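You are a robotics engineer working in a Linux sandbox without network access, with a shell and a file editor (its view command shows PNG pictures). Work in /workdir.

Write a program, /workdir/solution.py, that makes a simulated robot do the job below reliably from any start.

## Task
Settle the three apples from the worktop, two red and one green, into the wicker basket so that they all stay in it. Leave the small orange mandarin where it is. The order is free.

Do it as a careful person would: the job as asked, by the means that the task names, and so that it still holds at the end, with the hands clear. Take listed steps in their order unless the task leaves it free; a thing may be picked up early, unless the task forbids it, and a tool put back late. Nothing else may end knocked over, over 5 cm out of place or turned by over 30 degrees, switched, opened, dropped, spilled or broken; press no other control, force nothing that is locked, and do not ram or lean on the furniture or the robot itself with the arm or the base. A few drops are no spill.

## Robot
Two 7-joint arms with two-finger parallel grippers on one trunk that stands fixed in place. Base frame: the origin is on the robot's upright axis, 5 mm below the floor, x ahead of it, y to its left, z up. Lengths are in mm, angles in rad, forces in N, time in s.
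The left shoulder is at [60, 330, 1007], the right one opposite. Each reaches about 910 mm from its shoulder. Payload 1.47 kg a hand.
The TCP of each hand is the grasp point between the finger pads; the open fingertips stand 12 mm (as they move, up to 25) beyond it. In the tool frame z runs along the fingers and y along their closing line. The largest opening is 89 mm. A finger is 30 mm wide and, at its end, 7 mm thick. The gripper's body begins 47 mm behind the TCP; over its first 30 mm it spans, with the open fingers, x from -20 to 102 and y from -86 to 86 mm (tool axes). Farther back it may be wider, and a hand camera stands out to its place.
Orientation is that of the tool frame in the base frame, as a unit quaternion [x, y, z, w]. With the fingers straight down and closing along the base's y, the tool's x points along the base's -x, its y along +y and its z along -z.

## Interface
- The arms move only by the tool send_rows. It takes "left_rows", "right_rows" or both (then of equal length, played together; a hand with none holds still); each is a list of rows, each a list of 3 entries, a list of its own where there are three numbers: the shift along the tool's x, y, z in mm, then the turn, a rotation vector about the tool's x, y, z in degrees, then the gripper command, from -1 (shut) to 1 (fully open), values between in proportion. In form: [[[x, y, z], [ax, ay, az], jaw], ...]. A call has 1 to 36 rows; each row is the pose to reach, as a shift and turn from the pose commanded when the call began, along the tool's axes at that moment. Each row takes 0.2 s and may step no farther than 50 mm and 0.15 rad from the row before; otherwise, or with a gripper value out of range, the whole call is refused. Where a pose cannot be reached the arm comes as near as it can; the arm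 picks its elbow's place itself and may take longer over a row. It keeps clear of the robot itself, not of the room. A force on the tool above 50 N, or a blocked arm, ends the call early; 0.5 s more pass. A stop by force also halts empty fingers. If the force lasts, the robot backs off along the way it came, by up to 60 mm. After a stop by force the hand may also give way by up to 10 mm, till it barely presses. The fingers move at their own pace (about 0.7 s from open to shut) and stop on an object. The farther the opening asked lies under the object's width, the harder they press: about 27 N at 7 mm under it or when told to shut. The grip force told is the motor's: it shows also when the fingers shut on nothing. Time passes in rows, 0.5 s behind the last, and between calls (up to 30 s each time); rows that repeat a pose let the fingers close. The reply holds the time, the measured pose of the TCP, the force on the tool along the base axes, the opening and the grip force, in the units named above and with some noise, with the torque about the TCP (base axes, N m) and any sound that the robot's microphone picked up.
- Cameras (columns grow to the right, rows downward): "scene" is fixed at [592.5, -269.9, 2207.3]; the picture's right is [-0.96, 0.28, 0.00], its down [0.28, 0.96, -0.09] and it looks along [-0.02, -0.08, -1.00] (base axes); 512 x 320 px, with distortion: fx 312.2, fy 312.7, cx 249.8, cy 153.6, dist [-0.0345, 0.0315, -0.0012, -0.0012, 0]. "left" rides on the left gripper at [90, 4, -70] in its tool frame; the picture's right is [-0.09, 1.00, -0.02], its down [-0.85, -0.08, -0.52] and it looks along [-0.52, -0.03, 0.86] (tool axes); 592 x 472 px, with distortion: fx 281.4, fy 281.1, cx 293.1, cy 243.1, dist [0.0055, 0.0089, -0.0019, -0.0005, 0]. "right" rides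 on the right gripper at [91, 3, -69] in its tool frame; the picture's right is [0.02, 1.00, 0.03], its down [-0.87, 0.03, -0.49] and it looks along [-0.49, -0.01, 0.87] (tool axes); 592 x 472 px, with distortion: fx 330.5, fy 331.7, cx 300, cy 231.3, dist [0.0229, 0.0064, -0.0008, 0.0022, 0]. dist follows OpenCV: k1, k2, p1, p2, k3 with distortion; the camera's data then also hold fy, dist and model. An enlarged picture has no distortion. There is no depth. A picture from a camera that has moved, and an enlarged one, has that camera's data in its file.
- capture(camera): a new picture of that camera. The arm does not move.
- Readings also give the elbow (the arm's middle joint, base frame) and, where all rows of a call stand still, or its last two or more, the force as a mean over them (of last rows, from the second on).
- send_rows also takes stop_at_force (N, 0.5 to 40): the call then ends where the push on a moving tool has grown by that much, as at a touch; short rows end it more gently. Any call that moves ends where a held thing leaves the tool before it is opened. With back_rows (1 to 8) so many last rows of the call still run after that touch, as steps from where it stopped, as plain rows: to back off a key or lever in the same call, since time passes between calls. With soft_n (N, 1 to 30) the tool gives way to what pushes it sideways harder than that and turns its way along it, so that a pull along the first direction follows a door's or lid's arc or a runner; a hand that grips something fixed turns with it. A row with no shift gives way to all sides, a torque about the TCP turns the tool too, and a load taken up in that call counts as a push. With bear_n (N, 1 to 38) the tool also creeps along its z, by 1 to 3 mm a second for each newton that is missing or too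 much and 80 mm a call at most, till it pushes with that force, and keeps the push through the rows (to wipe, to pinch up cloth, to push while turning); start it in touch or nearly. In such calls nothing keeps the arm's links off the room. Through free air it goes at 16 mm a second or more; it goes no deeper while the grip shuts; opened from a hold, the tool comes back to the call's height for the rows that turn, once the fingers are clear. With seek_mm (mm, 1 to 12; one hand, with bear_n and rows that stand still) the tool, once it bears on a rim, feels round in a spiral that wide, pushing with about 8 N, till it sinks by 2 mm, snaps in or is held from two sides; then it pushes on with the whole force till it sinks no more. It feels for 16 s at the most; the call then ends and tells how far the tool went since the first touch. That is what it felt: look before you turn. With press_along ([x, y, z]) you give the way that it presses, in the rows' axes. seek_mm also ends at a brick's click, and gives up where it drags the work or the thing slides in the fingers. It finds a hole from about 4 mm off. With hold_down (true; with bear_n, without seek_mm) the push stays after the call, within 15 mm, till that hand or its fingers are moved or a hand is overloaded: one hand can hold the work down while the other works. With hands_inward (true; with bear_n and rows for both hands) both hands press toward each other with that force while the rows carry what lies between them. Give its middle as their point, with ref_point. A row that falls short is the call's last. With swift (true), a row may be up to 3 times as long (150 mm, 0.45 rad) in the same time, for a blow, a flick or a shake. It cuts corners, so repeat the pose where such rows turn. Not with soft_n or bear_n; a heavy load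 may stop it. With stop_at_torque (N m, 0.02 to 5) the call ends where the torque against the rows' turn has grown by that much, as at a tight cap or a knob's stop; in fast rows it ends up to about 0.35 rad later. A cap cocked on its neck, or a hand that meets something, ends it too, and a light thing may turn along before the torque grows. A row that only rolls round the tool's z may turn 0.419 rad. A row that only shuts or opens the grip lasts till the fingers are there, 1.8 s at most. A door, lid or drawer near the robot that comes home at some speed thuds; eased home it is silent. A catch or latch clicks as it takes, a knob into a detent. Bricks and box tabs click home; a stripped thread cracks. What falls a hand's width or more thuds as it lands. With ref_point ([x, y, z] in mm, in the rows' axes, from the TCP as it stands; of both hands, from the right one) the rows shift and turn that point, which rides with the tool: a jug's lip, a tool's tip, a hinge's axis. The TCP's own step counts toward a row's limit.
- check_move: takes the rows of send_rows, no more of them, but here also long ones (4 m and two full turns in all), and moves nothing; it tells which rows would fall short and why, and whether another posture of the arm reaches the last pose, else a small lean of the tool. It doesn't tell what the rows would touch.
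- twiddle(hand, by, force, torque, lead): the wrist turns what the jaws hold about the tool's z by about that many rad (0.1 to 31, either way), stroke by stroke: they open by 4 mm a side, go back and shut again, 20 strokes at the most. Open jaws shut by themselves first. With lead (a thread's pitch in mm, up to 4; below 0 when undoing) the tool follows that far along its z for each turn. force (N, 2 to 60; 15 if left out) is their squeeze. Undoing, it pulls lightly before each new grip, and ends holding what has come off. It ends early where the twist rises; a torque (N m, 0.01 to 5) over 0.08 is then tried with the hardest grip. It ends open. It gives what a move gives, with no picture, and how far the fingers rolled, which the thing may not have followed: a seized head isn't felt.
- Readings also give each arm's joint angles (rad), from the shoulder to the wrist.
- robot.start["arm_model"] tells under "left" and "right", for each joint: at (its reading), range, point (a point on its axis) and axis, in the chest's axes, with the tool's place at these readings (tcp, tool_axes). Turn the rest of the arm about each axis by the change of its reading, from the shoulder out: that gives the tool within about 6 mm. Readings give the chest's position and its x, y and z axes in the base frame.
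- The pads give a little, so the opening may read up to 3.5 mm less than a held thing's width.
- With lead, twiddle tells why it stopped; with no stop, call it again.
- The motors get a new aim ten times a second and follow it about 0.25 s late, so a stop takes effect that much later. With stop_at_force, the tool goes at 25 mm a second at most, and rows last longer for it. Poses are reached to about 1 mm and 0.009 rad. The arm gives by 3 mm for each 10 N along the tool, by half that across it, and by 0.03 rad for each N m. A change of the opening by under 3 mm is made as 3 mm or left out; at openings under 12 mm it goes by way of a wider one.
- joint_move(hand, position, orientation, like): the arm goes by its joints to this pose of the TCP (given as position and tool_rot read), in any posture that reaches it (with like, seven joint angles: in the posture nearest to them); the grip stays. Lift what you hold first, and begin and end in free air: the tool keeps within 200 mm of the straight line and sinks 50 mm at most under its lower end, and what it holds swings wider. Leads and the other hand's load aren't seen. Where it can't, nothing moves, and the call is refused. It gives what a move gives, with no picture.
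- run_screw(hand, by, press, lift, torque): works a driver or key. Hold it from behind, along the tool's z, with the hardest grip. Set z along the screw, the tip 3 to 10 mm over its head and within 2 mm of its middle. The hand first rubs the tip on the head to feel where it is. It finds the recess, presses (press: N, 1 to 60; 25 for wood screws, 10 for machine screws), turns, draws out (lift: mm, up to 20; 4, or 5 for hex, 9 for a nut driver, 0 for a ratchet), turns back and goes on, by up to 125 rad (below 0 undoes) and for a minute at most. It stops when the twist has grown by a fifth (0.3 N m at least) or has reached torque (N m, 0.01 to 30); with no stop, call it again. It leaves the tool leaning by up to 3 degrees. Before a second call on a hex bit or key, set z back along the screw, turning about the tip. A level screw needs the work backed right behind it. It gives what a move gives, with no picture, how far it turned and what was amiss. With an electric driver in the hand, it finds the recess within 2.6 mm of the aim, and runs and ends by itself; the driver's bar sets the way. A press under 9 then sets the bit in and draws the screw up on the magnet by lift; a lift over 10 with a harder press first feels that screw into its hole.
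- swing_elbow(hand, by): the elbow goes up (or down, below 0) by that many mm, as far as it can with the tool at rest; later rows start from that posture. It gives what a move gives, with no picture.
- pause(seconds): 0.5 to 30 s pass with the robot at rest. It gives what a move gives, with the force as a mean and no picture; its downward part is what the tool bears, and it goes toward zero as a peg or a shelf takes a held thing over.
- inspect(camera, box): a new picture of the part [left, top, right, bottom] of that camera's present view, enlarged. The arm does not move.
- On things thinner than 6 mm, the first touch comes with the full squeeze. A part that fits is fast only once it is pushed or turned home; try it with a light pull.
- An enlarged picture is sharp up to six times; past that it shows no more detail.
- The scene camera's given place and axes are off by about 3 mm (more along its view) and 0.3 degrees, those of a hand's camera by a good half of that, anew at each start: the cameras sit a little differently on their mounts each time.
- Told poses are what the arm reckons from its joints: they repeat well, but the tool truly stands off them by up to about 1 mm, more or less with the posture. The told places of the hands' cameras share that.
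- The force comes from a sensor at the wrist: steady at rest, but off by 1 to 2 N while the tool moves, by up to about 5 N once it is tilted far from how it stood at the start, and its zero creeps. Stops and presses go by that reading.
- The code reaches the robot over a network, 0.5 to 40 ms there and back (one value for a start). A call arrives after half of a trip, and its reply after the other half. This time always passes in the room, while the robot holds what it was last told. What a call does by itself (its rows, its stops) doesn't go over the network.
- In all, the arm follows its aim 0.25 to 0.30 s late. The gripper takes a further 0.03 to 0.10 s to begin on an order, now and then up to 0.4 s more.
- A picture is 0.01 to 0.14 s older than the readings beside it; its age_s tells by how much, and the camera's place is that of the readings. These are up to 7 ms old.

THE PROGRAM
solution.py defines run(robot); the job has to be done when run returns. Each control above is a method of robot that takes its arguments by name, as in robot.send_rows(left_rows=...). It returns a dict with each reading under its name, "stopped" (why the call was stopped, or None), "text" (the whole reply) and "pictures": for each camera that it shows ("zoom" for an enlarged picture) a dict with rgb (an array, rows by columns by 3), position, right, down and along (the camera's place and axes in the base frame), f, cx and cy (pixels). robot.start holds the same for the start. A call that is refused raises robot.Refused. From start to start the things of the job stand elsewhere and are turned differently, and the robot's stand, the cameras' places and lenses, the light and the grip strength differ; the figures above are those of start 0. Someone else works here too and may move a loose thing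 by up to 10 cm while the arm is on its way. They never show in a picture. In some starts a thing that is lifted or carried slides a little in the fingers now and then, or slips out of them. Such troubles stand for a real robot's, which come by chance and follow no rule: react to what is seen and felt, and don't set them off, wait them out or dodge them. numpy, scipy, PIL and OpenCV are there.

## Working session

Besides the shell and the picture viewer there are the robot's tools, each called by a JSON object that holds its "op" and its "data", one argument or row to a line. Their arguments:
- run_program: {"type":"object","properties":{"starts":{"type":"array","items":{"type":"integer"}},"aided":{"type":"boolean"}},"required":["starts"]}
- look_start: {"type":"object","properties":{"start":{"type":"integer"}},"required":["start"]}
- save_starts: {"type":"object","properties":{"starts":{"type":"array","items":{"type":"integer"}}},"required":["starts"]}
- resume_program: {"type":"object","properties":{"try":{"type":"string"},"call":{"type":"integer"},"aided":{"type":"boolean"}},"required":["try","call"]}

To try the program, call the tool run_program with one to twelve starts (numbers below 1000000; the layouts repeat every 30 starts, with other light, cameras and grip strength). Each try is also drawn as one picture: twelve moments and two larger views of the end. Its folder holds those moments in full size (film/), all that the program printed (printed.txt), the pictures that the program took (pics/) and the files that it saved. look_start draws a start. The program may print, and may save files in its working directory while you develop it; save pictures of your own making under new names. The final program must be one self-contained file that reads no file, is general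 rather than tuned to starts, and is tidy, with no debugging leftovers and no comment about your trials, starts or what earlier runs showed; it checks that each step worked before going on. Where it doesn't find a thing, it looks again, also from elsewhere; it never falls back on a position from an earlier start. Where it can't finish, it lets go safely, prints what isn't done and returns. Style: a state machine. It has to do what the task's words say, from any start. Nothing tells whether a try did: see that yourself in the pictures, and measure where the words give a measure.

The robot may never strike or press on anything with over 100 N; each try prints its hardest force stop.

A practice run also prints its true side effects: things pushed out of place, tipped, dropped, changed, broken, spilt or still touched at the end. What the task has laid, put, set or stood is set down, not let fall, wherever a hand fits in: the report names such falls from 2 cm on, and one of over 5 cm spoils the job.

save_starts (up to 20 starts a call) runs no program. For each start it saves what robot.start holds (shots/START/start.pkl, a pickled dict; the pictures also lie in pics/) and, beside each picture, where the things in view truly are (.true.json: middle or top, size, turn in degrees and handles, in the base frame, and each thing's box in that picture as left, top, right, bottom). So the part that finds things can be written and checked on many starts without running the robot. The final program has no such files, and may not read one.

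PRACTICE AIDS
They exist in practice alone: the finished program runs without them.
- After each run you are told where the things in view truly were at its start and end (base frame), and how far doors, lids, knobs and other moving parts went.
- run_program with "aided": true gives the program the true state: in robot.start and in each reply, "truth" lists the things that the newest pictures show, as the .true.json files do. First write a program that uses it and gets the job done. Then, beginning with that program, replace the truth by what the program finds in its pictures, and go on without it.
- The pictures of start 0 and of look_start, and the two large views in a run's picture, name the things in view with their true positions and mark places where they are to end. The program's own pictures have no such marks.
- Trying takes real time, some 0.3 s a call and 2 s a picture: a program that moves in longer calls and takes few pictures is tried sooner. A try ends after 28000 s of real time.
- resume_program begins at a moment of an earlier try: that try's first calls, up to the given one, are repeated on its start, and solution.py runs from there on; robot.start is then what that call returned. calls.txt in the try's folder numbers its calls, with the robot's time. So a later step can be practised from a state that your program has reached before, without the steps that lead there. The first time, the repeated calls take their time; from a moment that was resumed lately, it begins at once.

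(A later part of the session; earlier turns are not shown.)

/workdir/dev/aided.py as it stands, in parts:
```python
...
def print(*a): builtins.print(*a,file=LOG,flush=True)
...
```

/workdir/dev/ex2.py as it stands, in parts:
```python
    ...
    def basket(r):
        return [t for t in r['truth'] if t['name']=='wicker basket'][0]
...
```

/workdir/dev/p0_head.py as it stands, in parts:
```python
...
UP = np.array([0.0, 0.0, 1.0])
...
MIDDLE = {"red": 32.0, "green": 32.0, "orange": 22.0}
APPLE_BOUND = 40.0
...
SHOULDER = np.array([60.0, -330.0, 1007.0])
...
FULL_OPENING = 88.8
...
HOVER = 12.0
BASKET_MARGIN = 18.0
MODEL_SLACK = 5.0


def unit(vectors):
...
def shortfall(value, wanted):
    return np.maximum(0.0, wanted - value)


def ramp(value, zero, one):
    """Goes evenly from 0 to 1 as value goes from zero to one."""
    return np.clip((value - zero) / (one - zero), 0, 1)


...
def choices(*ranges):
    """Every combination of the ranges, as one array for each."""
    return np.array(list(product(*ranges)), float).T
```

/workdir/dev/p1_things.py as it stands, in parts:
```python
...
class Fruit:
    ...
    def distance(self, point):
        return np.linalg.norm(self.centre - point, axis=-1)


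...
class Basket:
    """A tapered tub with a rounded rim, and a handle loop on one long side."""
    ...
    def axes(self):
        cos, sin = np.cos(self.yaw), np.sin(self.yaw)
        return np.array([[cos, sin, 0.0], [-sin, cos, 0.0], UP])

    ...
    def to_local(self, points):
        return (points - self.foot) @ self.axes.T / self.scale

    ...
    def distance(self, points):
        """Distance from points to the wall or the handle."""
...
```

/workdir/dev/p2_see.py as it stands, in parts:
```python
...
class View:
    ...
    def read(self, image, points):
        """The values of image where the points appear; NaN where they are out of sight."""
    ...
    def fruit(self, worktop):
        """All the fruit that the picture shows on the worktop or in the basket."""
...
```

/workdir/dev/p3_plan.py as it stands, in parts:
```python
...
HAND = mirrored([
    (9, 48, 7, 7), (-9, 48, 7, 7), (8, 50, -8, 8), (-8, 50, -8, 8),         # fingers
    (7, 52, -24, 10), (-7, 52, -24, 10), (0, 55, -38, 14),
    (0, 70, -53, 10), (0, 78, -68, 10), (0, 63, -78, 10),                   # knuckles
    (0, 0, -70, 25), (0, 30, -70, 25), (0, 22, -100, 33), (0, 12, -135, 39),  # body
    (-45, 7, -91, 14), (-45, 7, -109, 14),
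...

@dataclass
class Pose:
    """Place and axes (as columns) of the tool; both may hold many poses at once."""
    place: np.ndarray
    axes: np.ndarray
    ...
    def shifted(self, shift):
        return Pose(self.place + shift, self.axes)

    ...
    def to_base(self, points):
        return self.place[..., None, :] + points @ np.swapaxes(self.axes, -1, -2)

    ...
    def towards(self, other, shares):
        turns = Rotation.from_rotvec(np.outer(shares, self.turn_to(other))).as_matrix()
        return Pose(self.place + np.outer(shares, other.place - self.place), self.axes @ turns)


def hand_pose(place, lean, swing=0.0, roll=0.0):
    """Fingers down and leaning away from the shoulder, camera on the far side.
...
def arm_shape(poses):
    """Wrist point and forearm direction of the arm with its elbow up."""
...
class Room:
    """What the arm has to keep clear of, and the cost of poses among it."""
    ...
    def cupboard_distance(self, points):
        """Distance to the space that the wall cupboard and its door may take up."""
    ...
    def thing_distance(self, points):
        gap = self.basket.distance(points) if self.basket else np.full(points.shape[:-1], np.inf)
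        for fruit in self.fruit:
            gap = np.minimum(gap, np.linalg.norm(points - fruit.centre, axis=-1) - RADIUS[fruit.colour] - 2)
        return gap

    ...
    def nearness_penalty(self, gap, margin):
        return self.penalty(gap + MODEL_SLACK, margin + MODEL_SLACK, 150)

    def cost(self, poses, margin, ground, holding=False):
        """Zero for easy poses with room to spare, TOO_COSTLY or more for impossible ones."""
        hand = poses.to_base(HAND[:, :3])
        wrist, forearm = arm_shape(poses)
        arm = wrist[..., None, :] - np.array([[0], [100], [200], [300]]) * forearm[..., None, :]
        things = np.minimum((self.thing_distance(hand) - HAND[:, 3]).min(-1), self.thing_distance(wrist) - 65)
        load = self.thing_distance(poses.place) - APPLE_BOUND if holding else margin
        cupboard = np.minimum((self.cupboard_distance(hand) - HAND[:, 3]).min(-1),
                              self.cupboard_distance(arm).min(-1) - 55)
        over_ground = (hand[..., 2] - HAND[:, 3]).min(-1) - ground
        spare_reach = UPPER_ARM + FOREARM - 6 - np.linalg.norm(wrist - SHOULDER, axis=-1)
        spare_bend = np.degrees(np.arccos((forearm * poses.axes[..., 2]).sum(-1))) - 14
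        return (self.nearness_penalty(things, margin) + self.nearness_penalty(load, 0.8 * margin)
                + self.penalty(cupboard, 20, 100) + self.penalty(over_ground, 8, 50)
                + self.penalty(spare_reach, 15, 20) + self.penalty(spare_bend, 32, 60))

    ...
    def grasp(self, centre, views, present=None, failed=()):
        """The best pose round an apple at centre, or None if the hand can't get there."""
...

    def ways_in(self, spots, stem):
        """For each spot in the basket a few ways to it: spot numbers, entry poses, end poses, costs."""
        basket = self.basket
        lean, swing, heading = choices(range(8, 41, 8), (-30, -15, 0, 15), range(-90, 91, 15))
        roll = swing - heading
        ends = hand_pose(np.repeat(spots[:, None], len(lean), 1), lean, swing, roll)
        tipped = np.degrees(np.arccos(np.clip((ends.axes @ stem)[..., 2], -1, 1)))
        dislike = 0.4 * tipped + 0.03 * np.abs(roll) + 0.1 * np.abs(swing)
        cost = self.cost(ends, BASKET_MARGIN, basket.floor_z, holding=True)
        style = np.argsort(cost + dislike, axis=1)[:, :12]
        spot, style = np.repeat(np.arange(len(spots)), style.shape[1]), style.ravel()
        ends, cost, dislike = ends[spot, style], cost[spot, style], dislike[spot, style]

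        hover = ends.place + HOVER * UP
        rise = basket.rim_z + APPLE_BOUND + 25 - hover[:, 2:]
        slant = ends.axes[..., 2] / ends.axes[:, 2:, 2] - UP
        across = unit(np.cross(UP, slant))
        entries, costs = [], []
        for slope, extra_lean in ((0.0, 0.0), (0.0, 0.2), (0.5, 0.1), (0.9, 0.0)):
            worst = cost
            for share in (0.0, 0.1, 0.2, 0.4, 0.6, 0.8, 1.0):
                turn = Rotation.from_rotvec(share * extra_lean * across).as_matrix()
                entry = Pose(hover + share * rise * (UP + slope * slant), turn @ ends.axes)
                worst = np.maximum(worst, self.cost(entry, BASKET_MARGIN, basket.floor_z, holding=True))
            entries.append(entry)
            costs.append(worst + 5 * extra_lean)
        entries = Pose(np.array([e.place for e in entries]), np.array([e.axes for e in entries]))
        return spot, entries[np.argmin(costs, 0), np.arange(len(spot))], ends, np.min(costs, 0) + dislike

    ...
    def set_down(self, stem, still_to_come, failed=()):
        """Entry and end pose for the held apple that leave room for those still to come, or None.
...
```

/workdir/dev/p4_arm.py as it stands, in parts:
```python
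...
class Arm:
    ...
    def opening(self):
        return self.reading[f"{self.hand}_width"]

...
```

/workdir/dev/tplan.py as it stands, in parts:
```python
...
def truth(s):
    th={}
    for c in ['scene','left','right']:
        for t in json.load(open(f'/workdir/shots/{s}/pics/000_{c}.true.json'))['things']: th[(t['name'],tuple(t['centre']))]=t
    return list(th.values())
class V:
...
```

```bash
cd /workdir/dev && cat > tplace.py <<'E'
import json,time
exec(open('p0_head.py').read()+open('p1_things.py').read()+open('p3_plan.py').read())
exec(open('tplan.py').read().split('\n',2)[2].split('for s in range(20)')[0])
R=[]
for s in range(20):
    T=truth(s);b=[t for t in T if t['name']=='wicker basket'][0];sc=b['size'][0]/335;yw=np.radians(b['yaw']);z=b['foot_top_z'][0]
    B=Basket(b['centre'][0]-6*np.sin(yw),b['centre'][1]+6*np.cos(yw),yw,z+143*sc,sc,(1,))
    ap=sorted([Fruit('red',np.array(t['centre']),[]) for t in T if t['name']=='apple'],key=lambda f:np.linalg.norm(f.centre-SHOULDER))
    ins=[];line=f'{s:2d} {sc:.2f}'
    for i,a in enumerate(ap):
        g=Room(z,B,ap[i+1:]).grasp(a.centre,[V()]); r=Room(z,B,list(ins));t0=time.time()
        sd=r.set_down(g.axes.T@UP,2-i);dt=time.time()-t0
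        if sd is None: line+=' NO PLACE';continue
        p=sd[0].towards(sd[1].shifted(HOVER*UP),np.linspace(0,1,30)); p=Pose(np.vstack([p.place,sd[1].place]),np.vstack([p.axes,sd[1].axes[None]]))
        H=hand_shape(80) if 'hand_shape' in dir() else HAND
        h=p.to_base(H[:,:3]); d=B.distance(h)-H[:,3]; k=np.unravel_index(d.argmin(),d.shape)
        fa=min([(f.distance(h)-38-H[:,3]).min() for f in ins]+[99]); aa=min([(f.distance(p.place)-80).min() for f in ins]+[99]); aw=(B.distance(p.place)-40).min()
        tip=np.degrees(np.arccos((sd[1].axes@g.axes.T@UP)[2]))
        R.append([d.min(),fa,aa,aw,tip,dt])
        line+=f' | {B.to_local(sd[1].place)[:2].round().astype(int)} hw {d.min():.0f}@{k[0]}{H[k[1],:3].astype(int).tolist()} ha {fa:.0f} aa {aa:.0f} aw {aw:.0f} t{tip:.0f}'
        ins.append(Fruit('red',sd[1].place,[]))
    print(line)
print(np.percentile(R,[0,10,25,50,90,100],axis=0).round(1))
E
python3 tplace.py
```

```text
 0 1.01 | [  0 -33] hw 9@27[95, 0, -81] ha 99 aa 99 aw 12 t16 | [-77  11] hw 8@30[-9, 48, 7] ha 8 aa 9 aw 13 t35 | [77 11] hw 2@30[0, 78, -68] ha 35 aa 9 aw 13 t24
 1 0.97 | [ 0 22] hw 9@30[9, 48, 7] ha 99 aa 99 aw 22 t14 | [-77 -11] hw 1@30[0, 78, -68] ha 29 aa 2 aw 11 t19 | [ 77 -11] hw 3@30[-45, -7, -91] ha 19 aa 2 aw 11 t35
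 2 1.01 | [-77 -11] hw 4@30[0, 78, -68] ha 99 aa 99 aw 13 t8 | [ 0 33] hw 1@30[9, -48, 7] ha 39 aa 9 aw 12 t27 | [ 77 -11] hw 5@30[-45, -7, -91] ha 20 aa 9 aw 13 t43
 3 0.98 | [66 22] hw 3@30[-9, 48, 7] ha 99 aa 99 aw 10 t18 | [  0 -22] hw 6@30[-45, 7, -91] ha 10 aa -2 aw 22 t24 | [-77  11] hw -3@14[0, 78, -68] ha -2 aa 2 aw 11 t23
 4 1.05 | [77 11] hw -1@30[-9, 48, 7] ha 99 aa 99 aw 15 t18 | [  0 -22] hw 11@30[-45, 7, -91] ha 14 aa 8 aw 26 t32 | [-77   0] hw 4@30[0, -78, -68] ha 10 aa 4 aw 17 t29
 5 0.98 | [  0 -33] hw 17@30[0, 0, -172] ha 99 aa 99 aw 11 t24 | [-77  11] hw 3@30[-9, 48, 7] ha 26 aa 7 aw 11 t23 | [77 11] hw 3@30[-45, 7, -91] ha 28 aa 7 aw 11 t21
 6 1.00 | [-77 -22] hw 3@30[9, 48, 7] ha 99 aa 99 aw 7 t24 | [ 0 11] hw 6@26[-45, 7, -109] ha 21 aa 4 aw 28 t6 | [ 77 -11] hw 2@30[9, -48, 7] ha 5 aa 0 aw 12 t49
 7 1.01 | [66 22] hw 2@30[95, 0, -81] ha 99 aa 99 aw 11 t16 | [  0 -22] hw 9@30[-45, 7, -91] ha 15 aa 0 aw 24 t8 | [-77   0] hw 2@30[0, -78, -68] ha 6 aa 1 aw 16 t21
 8 0.97 | [ 0 22] hw 10@30[0, -78, -68] ha 99 aa 99 aw 21 t14 | [-77 -11] hw -2@30[0, 78, -68] ha 35 aa 1 aw 11 t8 | [ 77 -11] hw 3@30[0, -78, -68] ha 16 aa 1 aw 11 t39
 9 0.97 | [ 0 33] hw 0@30[9, -48, 7] ha 99 aa 99 aw 11 t9 | [-77 -11] hw -1@30[0, 78, -68] ha 35 aa 6 aw 11 t8 | [ 66 -22] hw 4@30[-9, 48, 7] ha 4 aa 3 aw 9 t39
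10 1.02 | [ 11 -22] hw 10@30[-45, -7, -91] ha 99 aa 99 aw 25 t6 | [-77 -11] hw 4@30[-45, 7, -91] ha 12 aa 11 aw 13 t19 | [77 22] hw -0@21[0, 78, -68] ha 15 aa 0 aw 8 t11
11 1.01 | [ 0 22] hw 11@30[0, -78, -68] ha 99 aa 99 aw 24 t13 | [-77 -11] hw 2@30[-45, -7, -91] ha 35 aa 5 aw 13 t16 | [ 77 -11] hw 6@30[-9, 48, 7] ha 24 aa 5 aw 13 t33
12 1.00 | [ 0 33] hw 7@30[95, 0, -81] ha 99 aa 99 aw 12 t16 | [-77 -11] hw 3@30[0, 78, -68] ha 25 aa 9 aw 12 t31 | [77  0] hw 6@30[0, -78, -68] ha 20 aa 4 aw 15 t35
13 1.02 | [-11  33] hw 5@30[-9, -48, 7] ha 99 aa 99 aw 13 t16 | [-77 -11] hw 4@30[-45, 7, -91] ha 33 aa 1 aw 13 t4 | [ 33 -33] hw 2@30[-45, -7, -91] ha 25 aa 1 aw 13 t23
14 1.07 | [66 22] hw 9@30[-9, 48, 7] ha 99 aa 99 aw 14 t18 | [  0 -22] hw 11@30[-45, 7, -91] ha 19 aa 5 aw 28 t18 | [-77  11] hw -1@30[0, 78, -68] ha 27 aa 10 aw 16 t23
15 0.99 | [ 0 22] hw 9@30[0, -78, -68] ha 99 aa 99 aw 22 t11 | [-77 -11] hw 1@30[-45, -7, -91] ha 35 aa 3 aw 12 t16 | [ 77 -11] hw 6@30[0, -78, -68] ha 11 aa 3 aw 12 t50
16 1.04 | [-77 -11] hw 4@30[0, 78, -68] ha 99 aa 99 aw 14 t2 | [ 0 22] hw 8@30[0, -78, -68] ha 43 aa 7 aw 25 t21 | [ 77 -11] hw 7@30[-9, 48, 7] ha 27 aa 7 aw 14 t31
17 0.96 | [-77 -11] hw 0@30[-45, 7, -91] ha 99 aa 99 aw 11 t6 | [ 0 33] hw -0@30[9, -48, 7] ha 34 aa 5 aw 10 t17 | [ 77 -11] hw 5@30[-9, 48, 7] ha 14 aa 5 aw 11 t32
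18 0.97 | [77 11] hw -2@30[95, 0, -81] ha 99 aa 99 aw 11 t16 | [  0 -22] hw 1@21[-45, 7, -109] ha 15 aa 2 aw 22 t17 | [-77  11] hw -3@14[0, 78, -68] ha -3 aa 2 aw 11 t23
19 1.00 | [  0 -33] hw 8@27[95, 0, -81] ha 99 aa 99 aw 12 t16 | [-66  22] hw 8@30[-45, -7, -91] ha 20 aa 6 aw 11 t35 | [77 11] hw 2@30[-45, -7, -91] ha 35 aa 9 aw 13 t24
[[-2.9 -2.8 -2.3  6.6  2.1  0. ]
 [-0.7  9.8  1.  10.6  8.   0.1]
 [ 1.5 16.   2.8 11.2 15.4  0.1]
 [ 4.  30.9  6.8 12.6 19.1  0.2]
 [ 9.2 99.  99.  23.7 35.4  0.8]
 [16.5 99.  99.  28.3 49.6  0.8]]
```

```bash
cd /workdir/dev && python3 - <<'E'
def sub(f,a,b):
    s=open(f).read(); assert s.count(a)==1,(f,a,s.count(a)); open(f,'w').write(s.replace(a,b))
sub('p3_plan.py','''

@dataclass
class Pose:''','''

def hand_shape(opening):
    """The hand's spheres with the fingers at that opening."""
    spheres = HAND.copy()
    spheres[:, 1] -= np.sign(HAND[:, 1]) * ramp(HAND[:, 2], -80, -35) * (FULL_OPENING - opening) / 2
    return spheres


@dataclass
class Pose:''')
sub('p3_plan.py','''        hand = poses.to_base(HAND[:, :3])
        wrist, forearm = arm_shape(poses)
        arm =''','''        spheres = hand_shape(2 * APPLE_BOUND if holding else FULL_OPENING)
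        hand, radii = poses.to_base(spheres[:, :3]), spheres[:, 3]
        wrist, forearm = arm_shape(poses)
        arm =''')
sub('p3_plan.py','(self.thing_distance(hand) - HAND[:, 3])','(self.thing_distance(hand) - radii)')
sub('p3_plan.py','(self.cupboard_distance(hand) - HAND[:, 3])','(self.cupboard_distance(hand) - radii)')
sub('p3_plan.py','(hand[..., 2] - HAND[:, 3])','(hand[..., 2] - radii)')
E
python3 tplace.py | tail -6
cp p3_plan.py /tmp/p3.py
sed -i 's/choices(range(8, 41, 8), (-30, -15, 0, 15), range(-90, 91, 15))/choices(range(4, 41, 4), range(-75,76,15), range(-100, 101, 10))/' p3_plan.py; python3 tplace.py; cp /tmp/p3.py p3_plan.py; nproc
```

```text
[[-4.9 -4.9 -0.4  7.4  2.1  0. ]
 [ 0.2 10.3  3.7 10.6 12.6  0.1]
 [ 2.1 18.9  5.2 11.2 16.4  0.1]
 [ 4.5 33.2  8.7 12.4 20.2  0.3]
 [ 9.8 99.  99.  22.1 33.1  0.7]
 [16.5 99.  99.  27.5 49.3  0.8]]
 0 1.01 | [  0 -33] hw 18@30[0, 0, -172] ha 99 aa 99 aw 12 t24 | [-77  11] hw 9@30[0, -76, -68] ha 16 aa 9 aw 13 t29 | [77 11] hw 8@30[0, -76, -68] ha 24 aa 9 aw 13 t32
 1 0.97 | [ 0 33] hw 13@30[9, 43, 7] ha 99 aa 99 aw 11 t24 | [-77 -11] hw 7@30[-9, -43, 7] ha 20 aa 6 aw 11 t27 | [ 77 -11] hw 8@30[-9, 43, 7] ha 17 aa 6 aw 11 t36
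 2 1.01 | [ 0 33] hw 14@30[9, 43, 7] ha 99 aa 99 aw 12 t24 | [-77 -11] hw 7@30[0, 76, -68] ha 27 aa 9 aw 13 t29 | [ 77 -11] hw 10@30[-9, 43, 7] ha 11 aa 9 aw 13 t48
 3 0.98 | [ 0 33] hw 14@30[9, 43, 7] ha 99 aa 99 aw 11 t24 | [-77   0] hw 4@16[0, 76, -68] ha 30 aa 2 aw 14 t27 | [77  0] hw 7@30[-9, 43, 7] ha 21 aa 2 aw 14 t36
 4 1.05 | [33 44] hw 3@30[9, 43, 7] ha 99 aa 99 aw 3 t28 | [-66 -11] hw 14@30[0, 76, -68] ha 34 aa 39 aw 24 t36 | [ 77 -22] hw -4@30[-45, 7, -91] ha 11 aa 3 aw 9 t23
 5 0.98 | [  0 -33] hw 15@30[95, 0, -81] ha 99 aa 99 aw 11 t24 | [-77  11] hw 8@30[-9, 43, 7] ha 14 aa 7 aw 11 t32 | [77 11] hw 7@30[0, 76, -68] ha 22 aa 7 aw 11 t25
 6 1.00 | [-77  11] hw 3@30[-9, 43, 7] ha 99 aa 99 aw 12 t22 | [  0 -33] hw 10@22[-45, -7, -109] ha 11 aa 8 aw 12 t12 | [77  0] hw 6@30[0, -76, -68] ha 34 aa 4 aw 15 t47
 7 1.01 | [77 11] hw 1@16[0, -76, -68] ha 99 aa 99 aw 13 t23 | [  0 -22] hw 9@30[-45, 7, -91] ha 11 aa 5 aw 24 t8 | [-77   0] hw 1@14[0, 76, -68] ha 3 aa 1 aw 16 t17
 8 0.97 | [ 77 -11] hw 6@30[-45, -7, -91] ha 99 aa 99 aw 11 t18 | [ 0 33] hw 7@30[-9, -43, 7] ha 31 aa 6 aw 11 t18 | [-77 -11] hw 6@30[0, -76, -68] ha 25 aa 6 aw 11 t31
 9 0.97 | [ 66 -22] hw 5@30[95, 0, -81] ha 99 aa 99 aw 9 t14 | [ 0 33] hw 7@30[-9, -43, 7] ha 27 aa 3 aw 11 t21 | [-77 -11] hw 6@30[0, -76, -68] ha 25 aa 6 aw 11 t38
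10 1.02 | [66  0] hw 13@30[95, 0, -81] ha 99 aa 99 aw 27 t13 | [-11  33] hw 11@30[9, 43, 7] ha 13 aa 4 aw 13 t5 | [-88   0] hw -1@30[0, -76, -68] ha 28 aa 6 aw 5 t29
11 1.01 | [77 11] hw 6@30[-9, 43, 7] ha 99 aa 99 aw 13 t18 | [  0 -33] hw 17@30[-45, 7, -91] ha 21 aa 9 aw 13 t26 | [-66  22] hw 12@30[0, 76, -68] ha 13 aa 7 aw 11 t39
12 1.00 | [ 0 33] hw 13@30[9, 43, 7] ha 99 aa 99 aw 12 t24 | [-88   0] hw 2@30[-9, -43, 7] ha 22 aa 14 aw 4 t33 | [77  0] hw 8@30[0, -76, -68] ha 30 aa 4 aw 15 t28
13 1.02 | [ 0 33] hw 12@30[-9, -43, 7] ha 99 aa 99 aw 13 t17 | [-77 -11] hw 7@30[0, 76, -68] ha 28 aa 10 aw 13 t4 | [77 11] hw 0@30[0, -76, -68] ha -1 aa -3 aw 13 t14
14 1.07 | [77  0] hw 12@30[-9, 43, 7] ha 99 aa 99 aw 19 t12 | [  0 -33] hw 9@30[0, 76, -68] ha 20 aa 10 aw 16 t20 | [-77   0] hw 4@30[0, -76, -68] ha 4 aa 10 aw 19 t22
15 0.99 | [77 11] hw 5@30[-9, 43, 7] ha 99 aa 99 aw 12 t18 | [  0 -33] hw 12@30[-9, 43, 7] ha 27 aa 8 aw 12 t21 | [-66  22] hw 9@30[0, -76, -68] ha 22 aa 5 aw 10 t41
16 1.04 | [ 0 33] hw 13@30[9, 43, 7] ha 99 aa 99 aw 14 t24 | [-77 -11] hw 11@30[0, 76, -68] ha 23 aa 12 aw 14 t24 | [ 77 -11] hw 10@30[-9, 43, 7] ha 18 aa 12 aw 14 t36
17 0.96 | [ 0 33] hw 12@30[95, 0, -81] ha 99 aa 99 aw 10 t24 | [-77 -11] hw 6@30[0, 76, -68] ha 22 aa 5 aw 11 t25 | [ 77 -11] hw 7@30[-9, 43, 7] ha 17 aa 5 aw 11 t31
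18 0.97 | [77  0] hw 1@30[0, 76, -68] ha 99 aa 99 aw 14 t18 | [ 0 33] hw 6@14[0, -76, -68] ha 10 aa 0 aw 11 t8 | [-77   0] hw 6@30[0, 76, -68] ha 29 aa 2 aw 14 t27
19 1.00 | [  0 -33] hw 17@22[-45, -7, -109] ha 99 aa 99 aw 12 t24 | [-77  11] hw 7@30[-45, -7, -91] ha 19 aa 9 aw 13 t37 | [77 11] hw 7@30[0, -76, -68] ha 24 aa 9 aw 13 t32
[[-3.8 -1.1 -2.6  2.9  4.5  0.3]
 [ 1.6 11.   3.  10.3 13.   0.4]
 [ 5.6 18.5  5.6 11.  18.4  0.5]
 [ 7.4 27.2  9.2 12.5 24.2  1.3]
 [13.5 99.  99.  15.6 36.2  3.5]
 [17.6 99.  99.  27.1 48.5  3.8]]
2
```

```bash
cd /workdir/dev && python3 - <<'E'
s=open('p3_plan.py').read()
a=s.index("    def ways_in(")
s=s[:a]+'''    def ways_in(self, spots, styles, stem):
        """Entry poses, end poses and costs of straight ways down to spots in the basket.

        A style holds the hand's lean, swing and heading at the end, the slant of the way
        as a share of that lean, and the further lean at the entry.
        """
        lean, swing, heading, slant, further = np.moveaxis(styles, -1, 0)
        ends = hand_pose(np.broadcast_to(spots, (*lean.shape, 3)), lean, swing, swing - heading)
        tipped = np.degrees(np.arccos(np.clip((ends.axes @ stem)[..., 2], -1, 1)))
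        back = ends.axes[..., 2] / ends.axes[..., 2:, 2] - UP
        rise = self.basket.rim_z + APPLE_BOUND + 25 - HOVER - ends.place[..., 2:]
        costs = [self.cost(ends, BASKET_MARGIN, self.basket.floor_z, holding=True)]
        for share in (0.08, 0.25, 0.42, 0.6, 0.8, 1.0):
            entries = hand_pose(ends.place, lean + share * further, swing, swing - heading)
            entries = entries.shifted(HOVER * UP + share * rise * (UP + slant[..., None] * back))
            costs.append(self.cost(entries, BASKET_MARGIN, self.basket.floor_z, holding=True))
        dislike = 0.4 * tipped + 0.03 * np.abs(heading) + 0.05 * np.abs(swing)
        return entries, ends, np.max(costs, 0) + 0.3 * np.mean(costs, 0) + dislike

    def improved(self, spots, styles, stem, tries):
        """The styles after some rounds in which each gives way to the best of its near variants."""
        low, high = STYLE_RANGE
        chance = np.random.default_rng(0)
        for spread in np.geomspace(0.2, 0.03, 7):
            variants = np.clip(chance.normal(styles, spread * (high - low), (tries, *styles.shape)), low, high)
            variants[0] = styles
            styles = variants[self.ways_in(spots, variants, stem)[2].argmin(0), np.arange(len(styles))]
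        return styles

    def free_spots(self):
        """The lowest places along the basket's wall where another apple can lie."""
        u, v = choices(range(-88, 89, 11), range(-44, 45, 11))
        spots = self.basket.to_base(np.c_[u, v, np.full(len(u), Basket.FLOOR_HEIGHT)]) + MIDDLE["red"] * UP
        nearest = np.min([fruit.distance(spots) for fruit in self.fruit], 0, initial=np.inf)
        spots[:, 2] += np.sqrt(shortfall(nearest ** 2, (2 * APPLE_BOUND - 4) ** 2))
        from_wall = self.basket.distance(spots) - APPLE_BOUND
        spots = spots[(from_wall > 3) & (from_wall < 32)]
        return spots[spots[:, 2] < spots[:, 2].min() + 5]

    def set_down(self, stem, still_to_come, failed=()):
        """Entry and end pose for the held apple that leave room for those still to come, or None.

        stem is the apple's upward direction in the tool frame.
        """
        spots = self.free_spots()
        number, heading = choices(range(len(spots)), (-75, -25, 25, 75)).astype(int)
        styles = self.improved(spots[number], np.array([[20, 0, turn, 0.3, 4] for turn in heading]), stem, 9)
        _, ends, cost = self.ways_in(spots[number], styles, stem)
        for place in failed:
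            cost += 4 * shortfall(np.linalg.norm((ends.place - place)[:, :2], axis=1), 50)

        # hindrance[s, w]: what an apple lying at spot s adds to the cost of way w.
        fingers = hand_shape(2 * APPLE_BOUND)[HAND[:, 2] > -60]
        low = np.vstack([fingers, [0, 0, 0, APPLE_BOUND - 4]])
        gaps = np.linalg.norm(ends.to_base(low[:, :3]) - spots[:, None, None], axis=-1) - low[:, 3] - APPLE_BOUND
        hindrance = self.nearness_penalty(gaps.min(-1), BASKET_MARGIN)
        later = np.zeros(len(spots))
        if still_to_come == 1:
            later = (cost + hindrance).min(1)
        elif still_to_come > 1:
            third = (cost + hindrance[:, None] + hindrance).min(2)
            later = (cost + hindrance + third[:, number]).min(1)
        best = number[np.argmin(cost + np.minimum(later[number], 0.9 * self.TOO_COSTLY))]

        styles = self.improved(spots[best], styles[number == best], stem, 50)
        entries, ends, cost = self.ways_in(spots[best], styles, stem)
        return (entries[cost.argmin()], ends[cost.argmin()]) if cost.min() < self.TOO_COSTLY else None


'''
open('p3_plan.py','w').write(s)
s=open('p0_head.py').read()
s=s.replace("MODEL_SLACK = 5.0\n","MODEL_SLACK = 5.0\nSTYLE_RANGE = np.array([[0, -75, -100, -0.3, 0], [45, 75, 100, 1.3, 16]])\n")
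open('p0_head.py','w').write(s)
E
python3 tplace.py
```

```text
 0 1.01 | [-66  22] hw 18@30[0, -76, -68] ha 99 aa 99 aw 11 t21 | [  0 -33] hw 14@30[95, 0, -81] ha 19 aa 6 aw 12 t9 | [77 11] hw 10@30[-9, -43, 7] ha 22 aa 9 aw 13 t33
 1 0.97 | [ 0 33] hw 15@30[95, 0, -81] ha 99 aa 99 aw 11 t27 | [-77 -11] hw 8@30[-9, -43, 7] ha 17 aa 6 aw 11 t28 | [ 66 -22] hw 14@30[95, 0, -81] ha 13 aa 4 aw 9 t41
 2 1.01 | [ 0 33] hw 16@30[9, 43, 7] ha 99 aa 99 aw 12 t27 | [-77 -11] hw 9@30[-9, -43, 7] ha 23 aa 9 aw 13 t32 | [ 77 -11] hw 10@30[-9, 43, 7] ha 15 aa 9 aw 13 t45
 3 0.98 | [11 33] hw 13@30[9, 43, 7] ha 99 aa 99 aw 11 t23 | [-77   0] hw 8@30[0, 76, -68] ha 30 aa 12 aw 14 t28 | [ 77 -22] hw 1@30[-45, 7, -91] ha 17 aa 4 aw 6 t36
 4 1.05 | [77  0] hw 11@30[-9, 43, 7] ha 99 aa 99 aw 17 t17 | [-11 -33] hw 11@30[-45, 7, -91] ha 26 aa 18 aw 14 t38 | [-66  22] hw 12@30[0, 76, -68] ha 22 aa 1 aw 13 t34
 5 0.98 | [  0 -33] hw 15@30[9, 43, 7] ha 99 aa 99 aw 11 t23 | [-77  11] hw 9@30[-9, 43, 7] ha 12 aa 7 aw 11 t32 | [77 11] hw 8@30[-9, -43, 7] ha 23 aa 7 aw 11 t25
 6 1.00 | [-77  11] hw 3@30[-9, 43, 7] ha 99 aa 99 aw 12 t20 | [  0 -22] hw 19@17[0, -76, -68] ha 16 aa 4 aw 23 t13 | [77 11] hw 4@30[-45, 7, -91] ha 31 aa 4 aw 12 t50
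 7 1.01 | [ 77 -11] hw 8@30[-45, -7, -91] ha 99 aa 99 aw 13 t19 | [11 33] hw 12@18[-45, -7, -91] ha 12 aa -2 aw 13 t12 | [-66 -11] hw 14@30[0, -76, -68] ha 27 aa 10 aw 22 t22
 8 0.97 | [77  0] hw 7@30[-9, 43, 7] ha 99 aa 99 aw 14 t18 | [ 0 33] hw 7@30[-9, -43, 7] ha 22 aa 1 aw 11 t22 | [-66 -22] hw 7@30[-45, 7, -91] ha 23 aa 3 aw 9 t32
 9 0.97 | [ 0 33] hw 7@30[-9, -43, 7] ha 99 aa 99 aw 11 t17 | [-66 -22] hw 7@30[0, 76, -68] ha 23 aa 3 aw 9 t16 | [ 77 -11] hw 8@30[-9, 43, 7] ha 16 aa 6 aw 11 t45
10 1.02 | [ 0 33] hw 15@30[95, 0, -81] ha 99 aa 99 aw 13 t25 | [-77 -11] hw 9@17[0, 76, -68] ha 25 aa 11 aw 13 t23 | [ 77 -11] hw 11@30[-45, -7, -91] ha 13 aa 11 aw 13 t39
11 1.01 | [77  0] hw 11@30[-9, 43, 7] ha 99 aa 99 aw 15 t18 | [  0 -33] hw 15@30[-9, 43, 7] ha 15 aa 5 aw 13 t23 | [-66  22] hw 13@30[0, -76, -68] ha 17 aa 7 aw 11 t36
12 1.00 | [ 0 33] hw 14@30[9, 43, 7] ha 99 aa 99 aw 12 t21 | [-77 -11] hw 9@30[-45, 7, -91] ha 21 aa 9 aw 12 t33 | [ 77 -11] hw 9@30[-45, -7, -91] ha 21 aa 9 aw 12 t34
13 1.02 | [-11  33] hw 12@30[-9, -43, 7] ha 99 aa 99 aw 13 t16 | [-77 -22] hw 6@30[0, 76, -68] ha 22 aa 7 aw 7 t8 | [ 44 -33] hw 11@30[-45, -7, -91] ha 12 aa 7 aw 9 t28
14 1.07 | [ 0 33] hw 14@30[95, 0, -81] ha 99 aa 99 aw 16 t19 | [-44 -33] hw 9@19[-45, -7, -91] ha 9 aa 5 aw 12 t24 | [77  0] hw 14@30[0, -76, -68] ha 21 aa 10 aw 19 t26
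15 0.99 | [77  0] hw 10@30[-9, 43, 7] ha 99 aa 99 aw 15 t17 | [  0 -33] hw 14@30[-45, 7, -91] ha 14 aa 3 aw 12 t23 | [-66  22] hw 12@30[0, -76, -68] ha 17 aa 5 aw 10 t44
16 1.04 | [ 0 33] hw 12@30[9, 43, 7] ha 99 aa 99 aw 14 t21 | [-77 -11] hw 11@30[0, -76, -68] ha 22 aa 12 aw 14 t24 | [ 77 -11] hw 11@30[0, 76, -68] ha 23 aa 12 aw 14 t32
17 0.96 | [-11  33] hw 14@30[95, 0, -81] ha 99 aa 99 aw 10 t27 | [-77 -11] hw 7@30[-9, -43, 7] ha 23 aa -4 aw 11 t25 | [ 66 -11] hw 16@30[0, -76, -68] ha 19 aa 5 aw 19 t29
18 0.97 | [ 77 -11] hw 1@30[-9, 43, 7] ha 99 aa 99 aw 11 t16 | [ 0 33] hw 11@30[9, 43, 7] ha 10 aa 6 aw 11 t4 | [-77   0] hw 7@30[-9, -43, 7] ha 28 aa 2 aw 14 t29
19 1.00 | [  0 -33] hw 17@30[95, 0, -81] ha 99 aa 99 aw 12 t23 | [-66  22] hw 14@30[95, 0, -81] ha 16 aa 6 aw 11 t40 | [77 11] hw 9@30[0, -76, -68] ha 24 aa 9 aw 13 t31
[[ 0.7  9.2 -3.8  5.8  4.4  0.2]
 [ 6.9 13.4  3.1 10.1 16.2  0.3]
 [ 7.9 17.1  5.2 11.  19.7  0.4]
 [10.8 23.1  9.2 12.4 24.7  0.5]
 [15.3 99.  99.  15.5 39.2  1.2]
 [18.6 99.  99.  23.2 49.5  1.5]]
```

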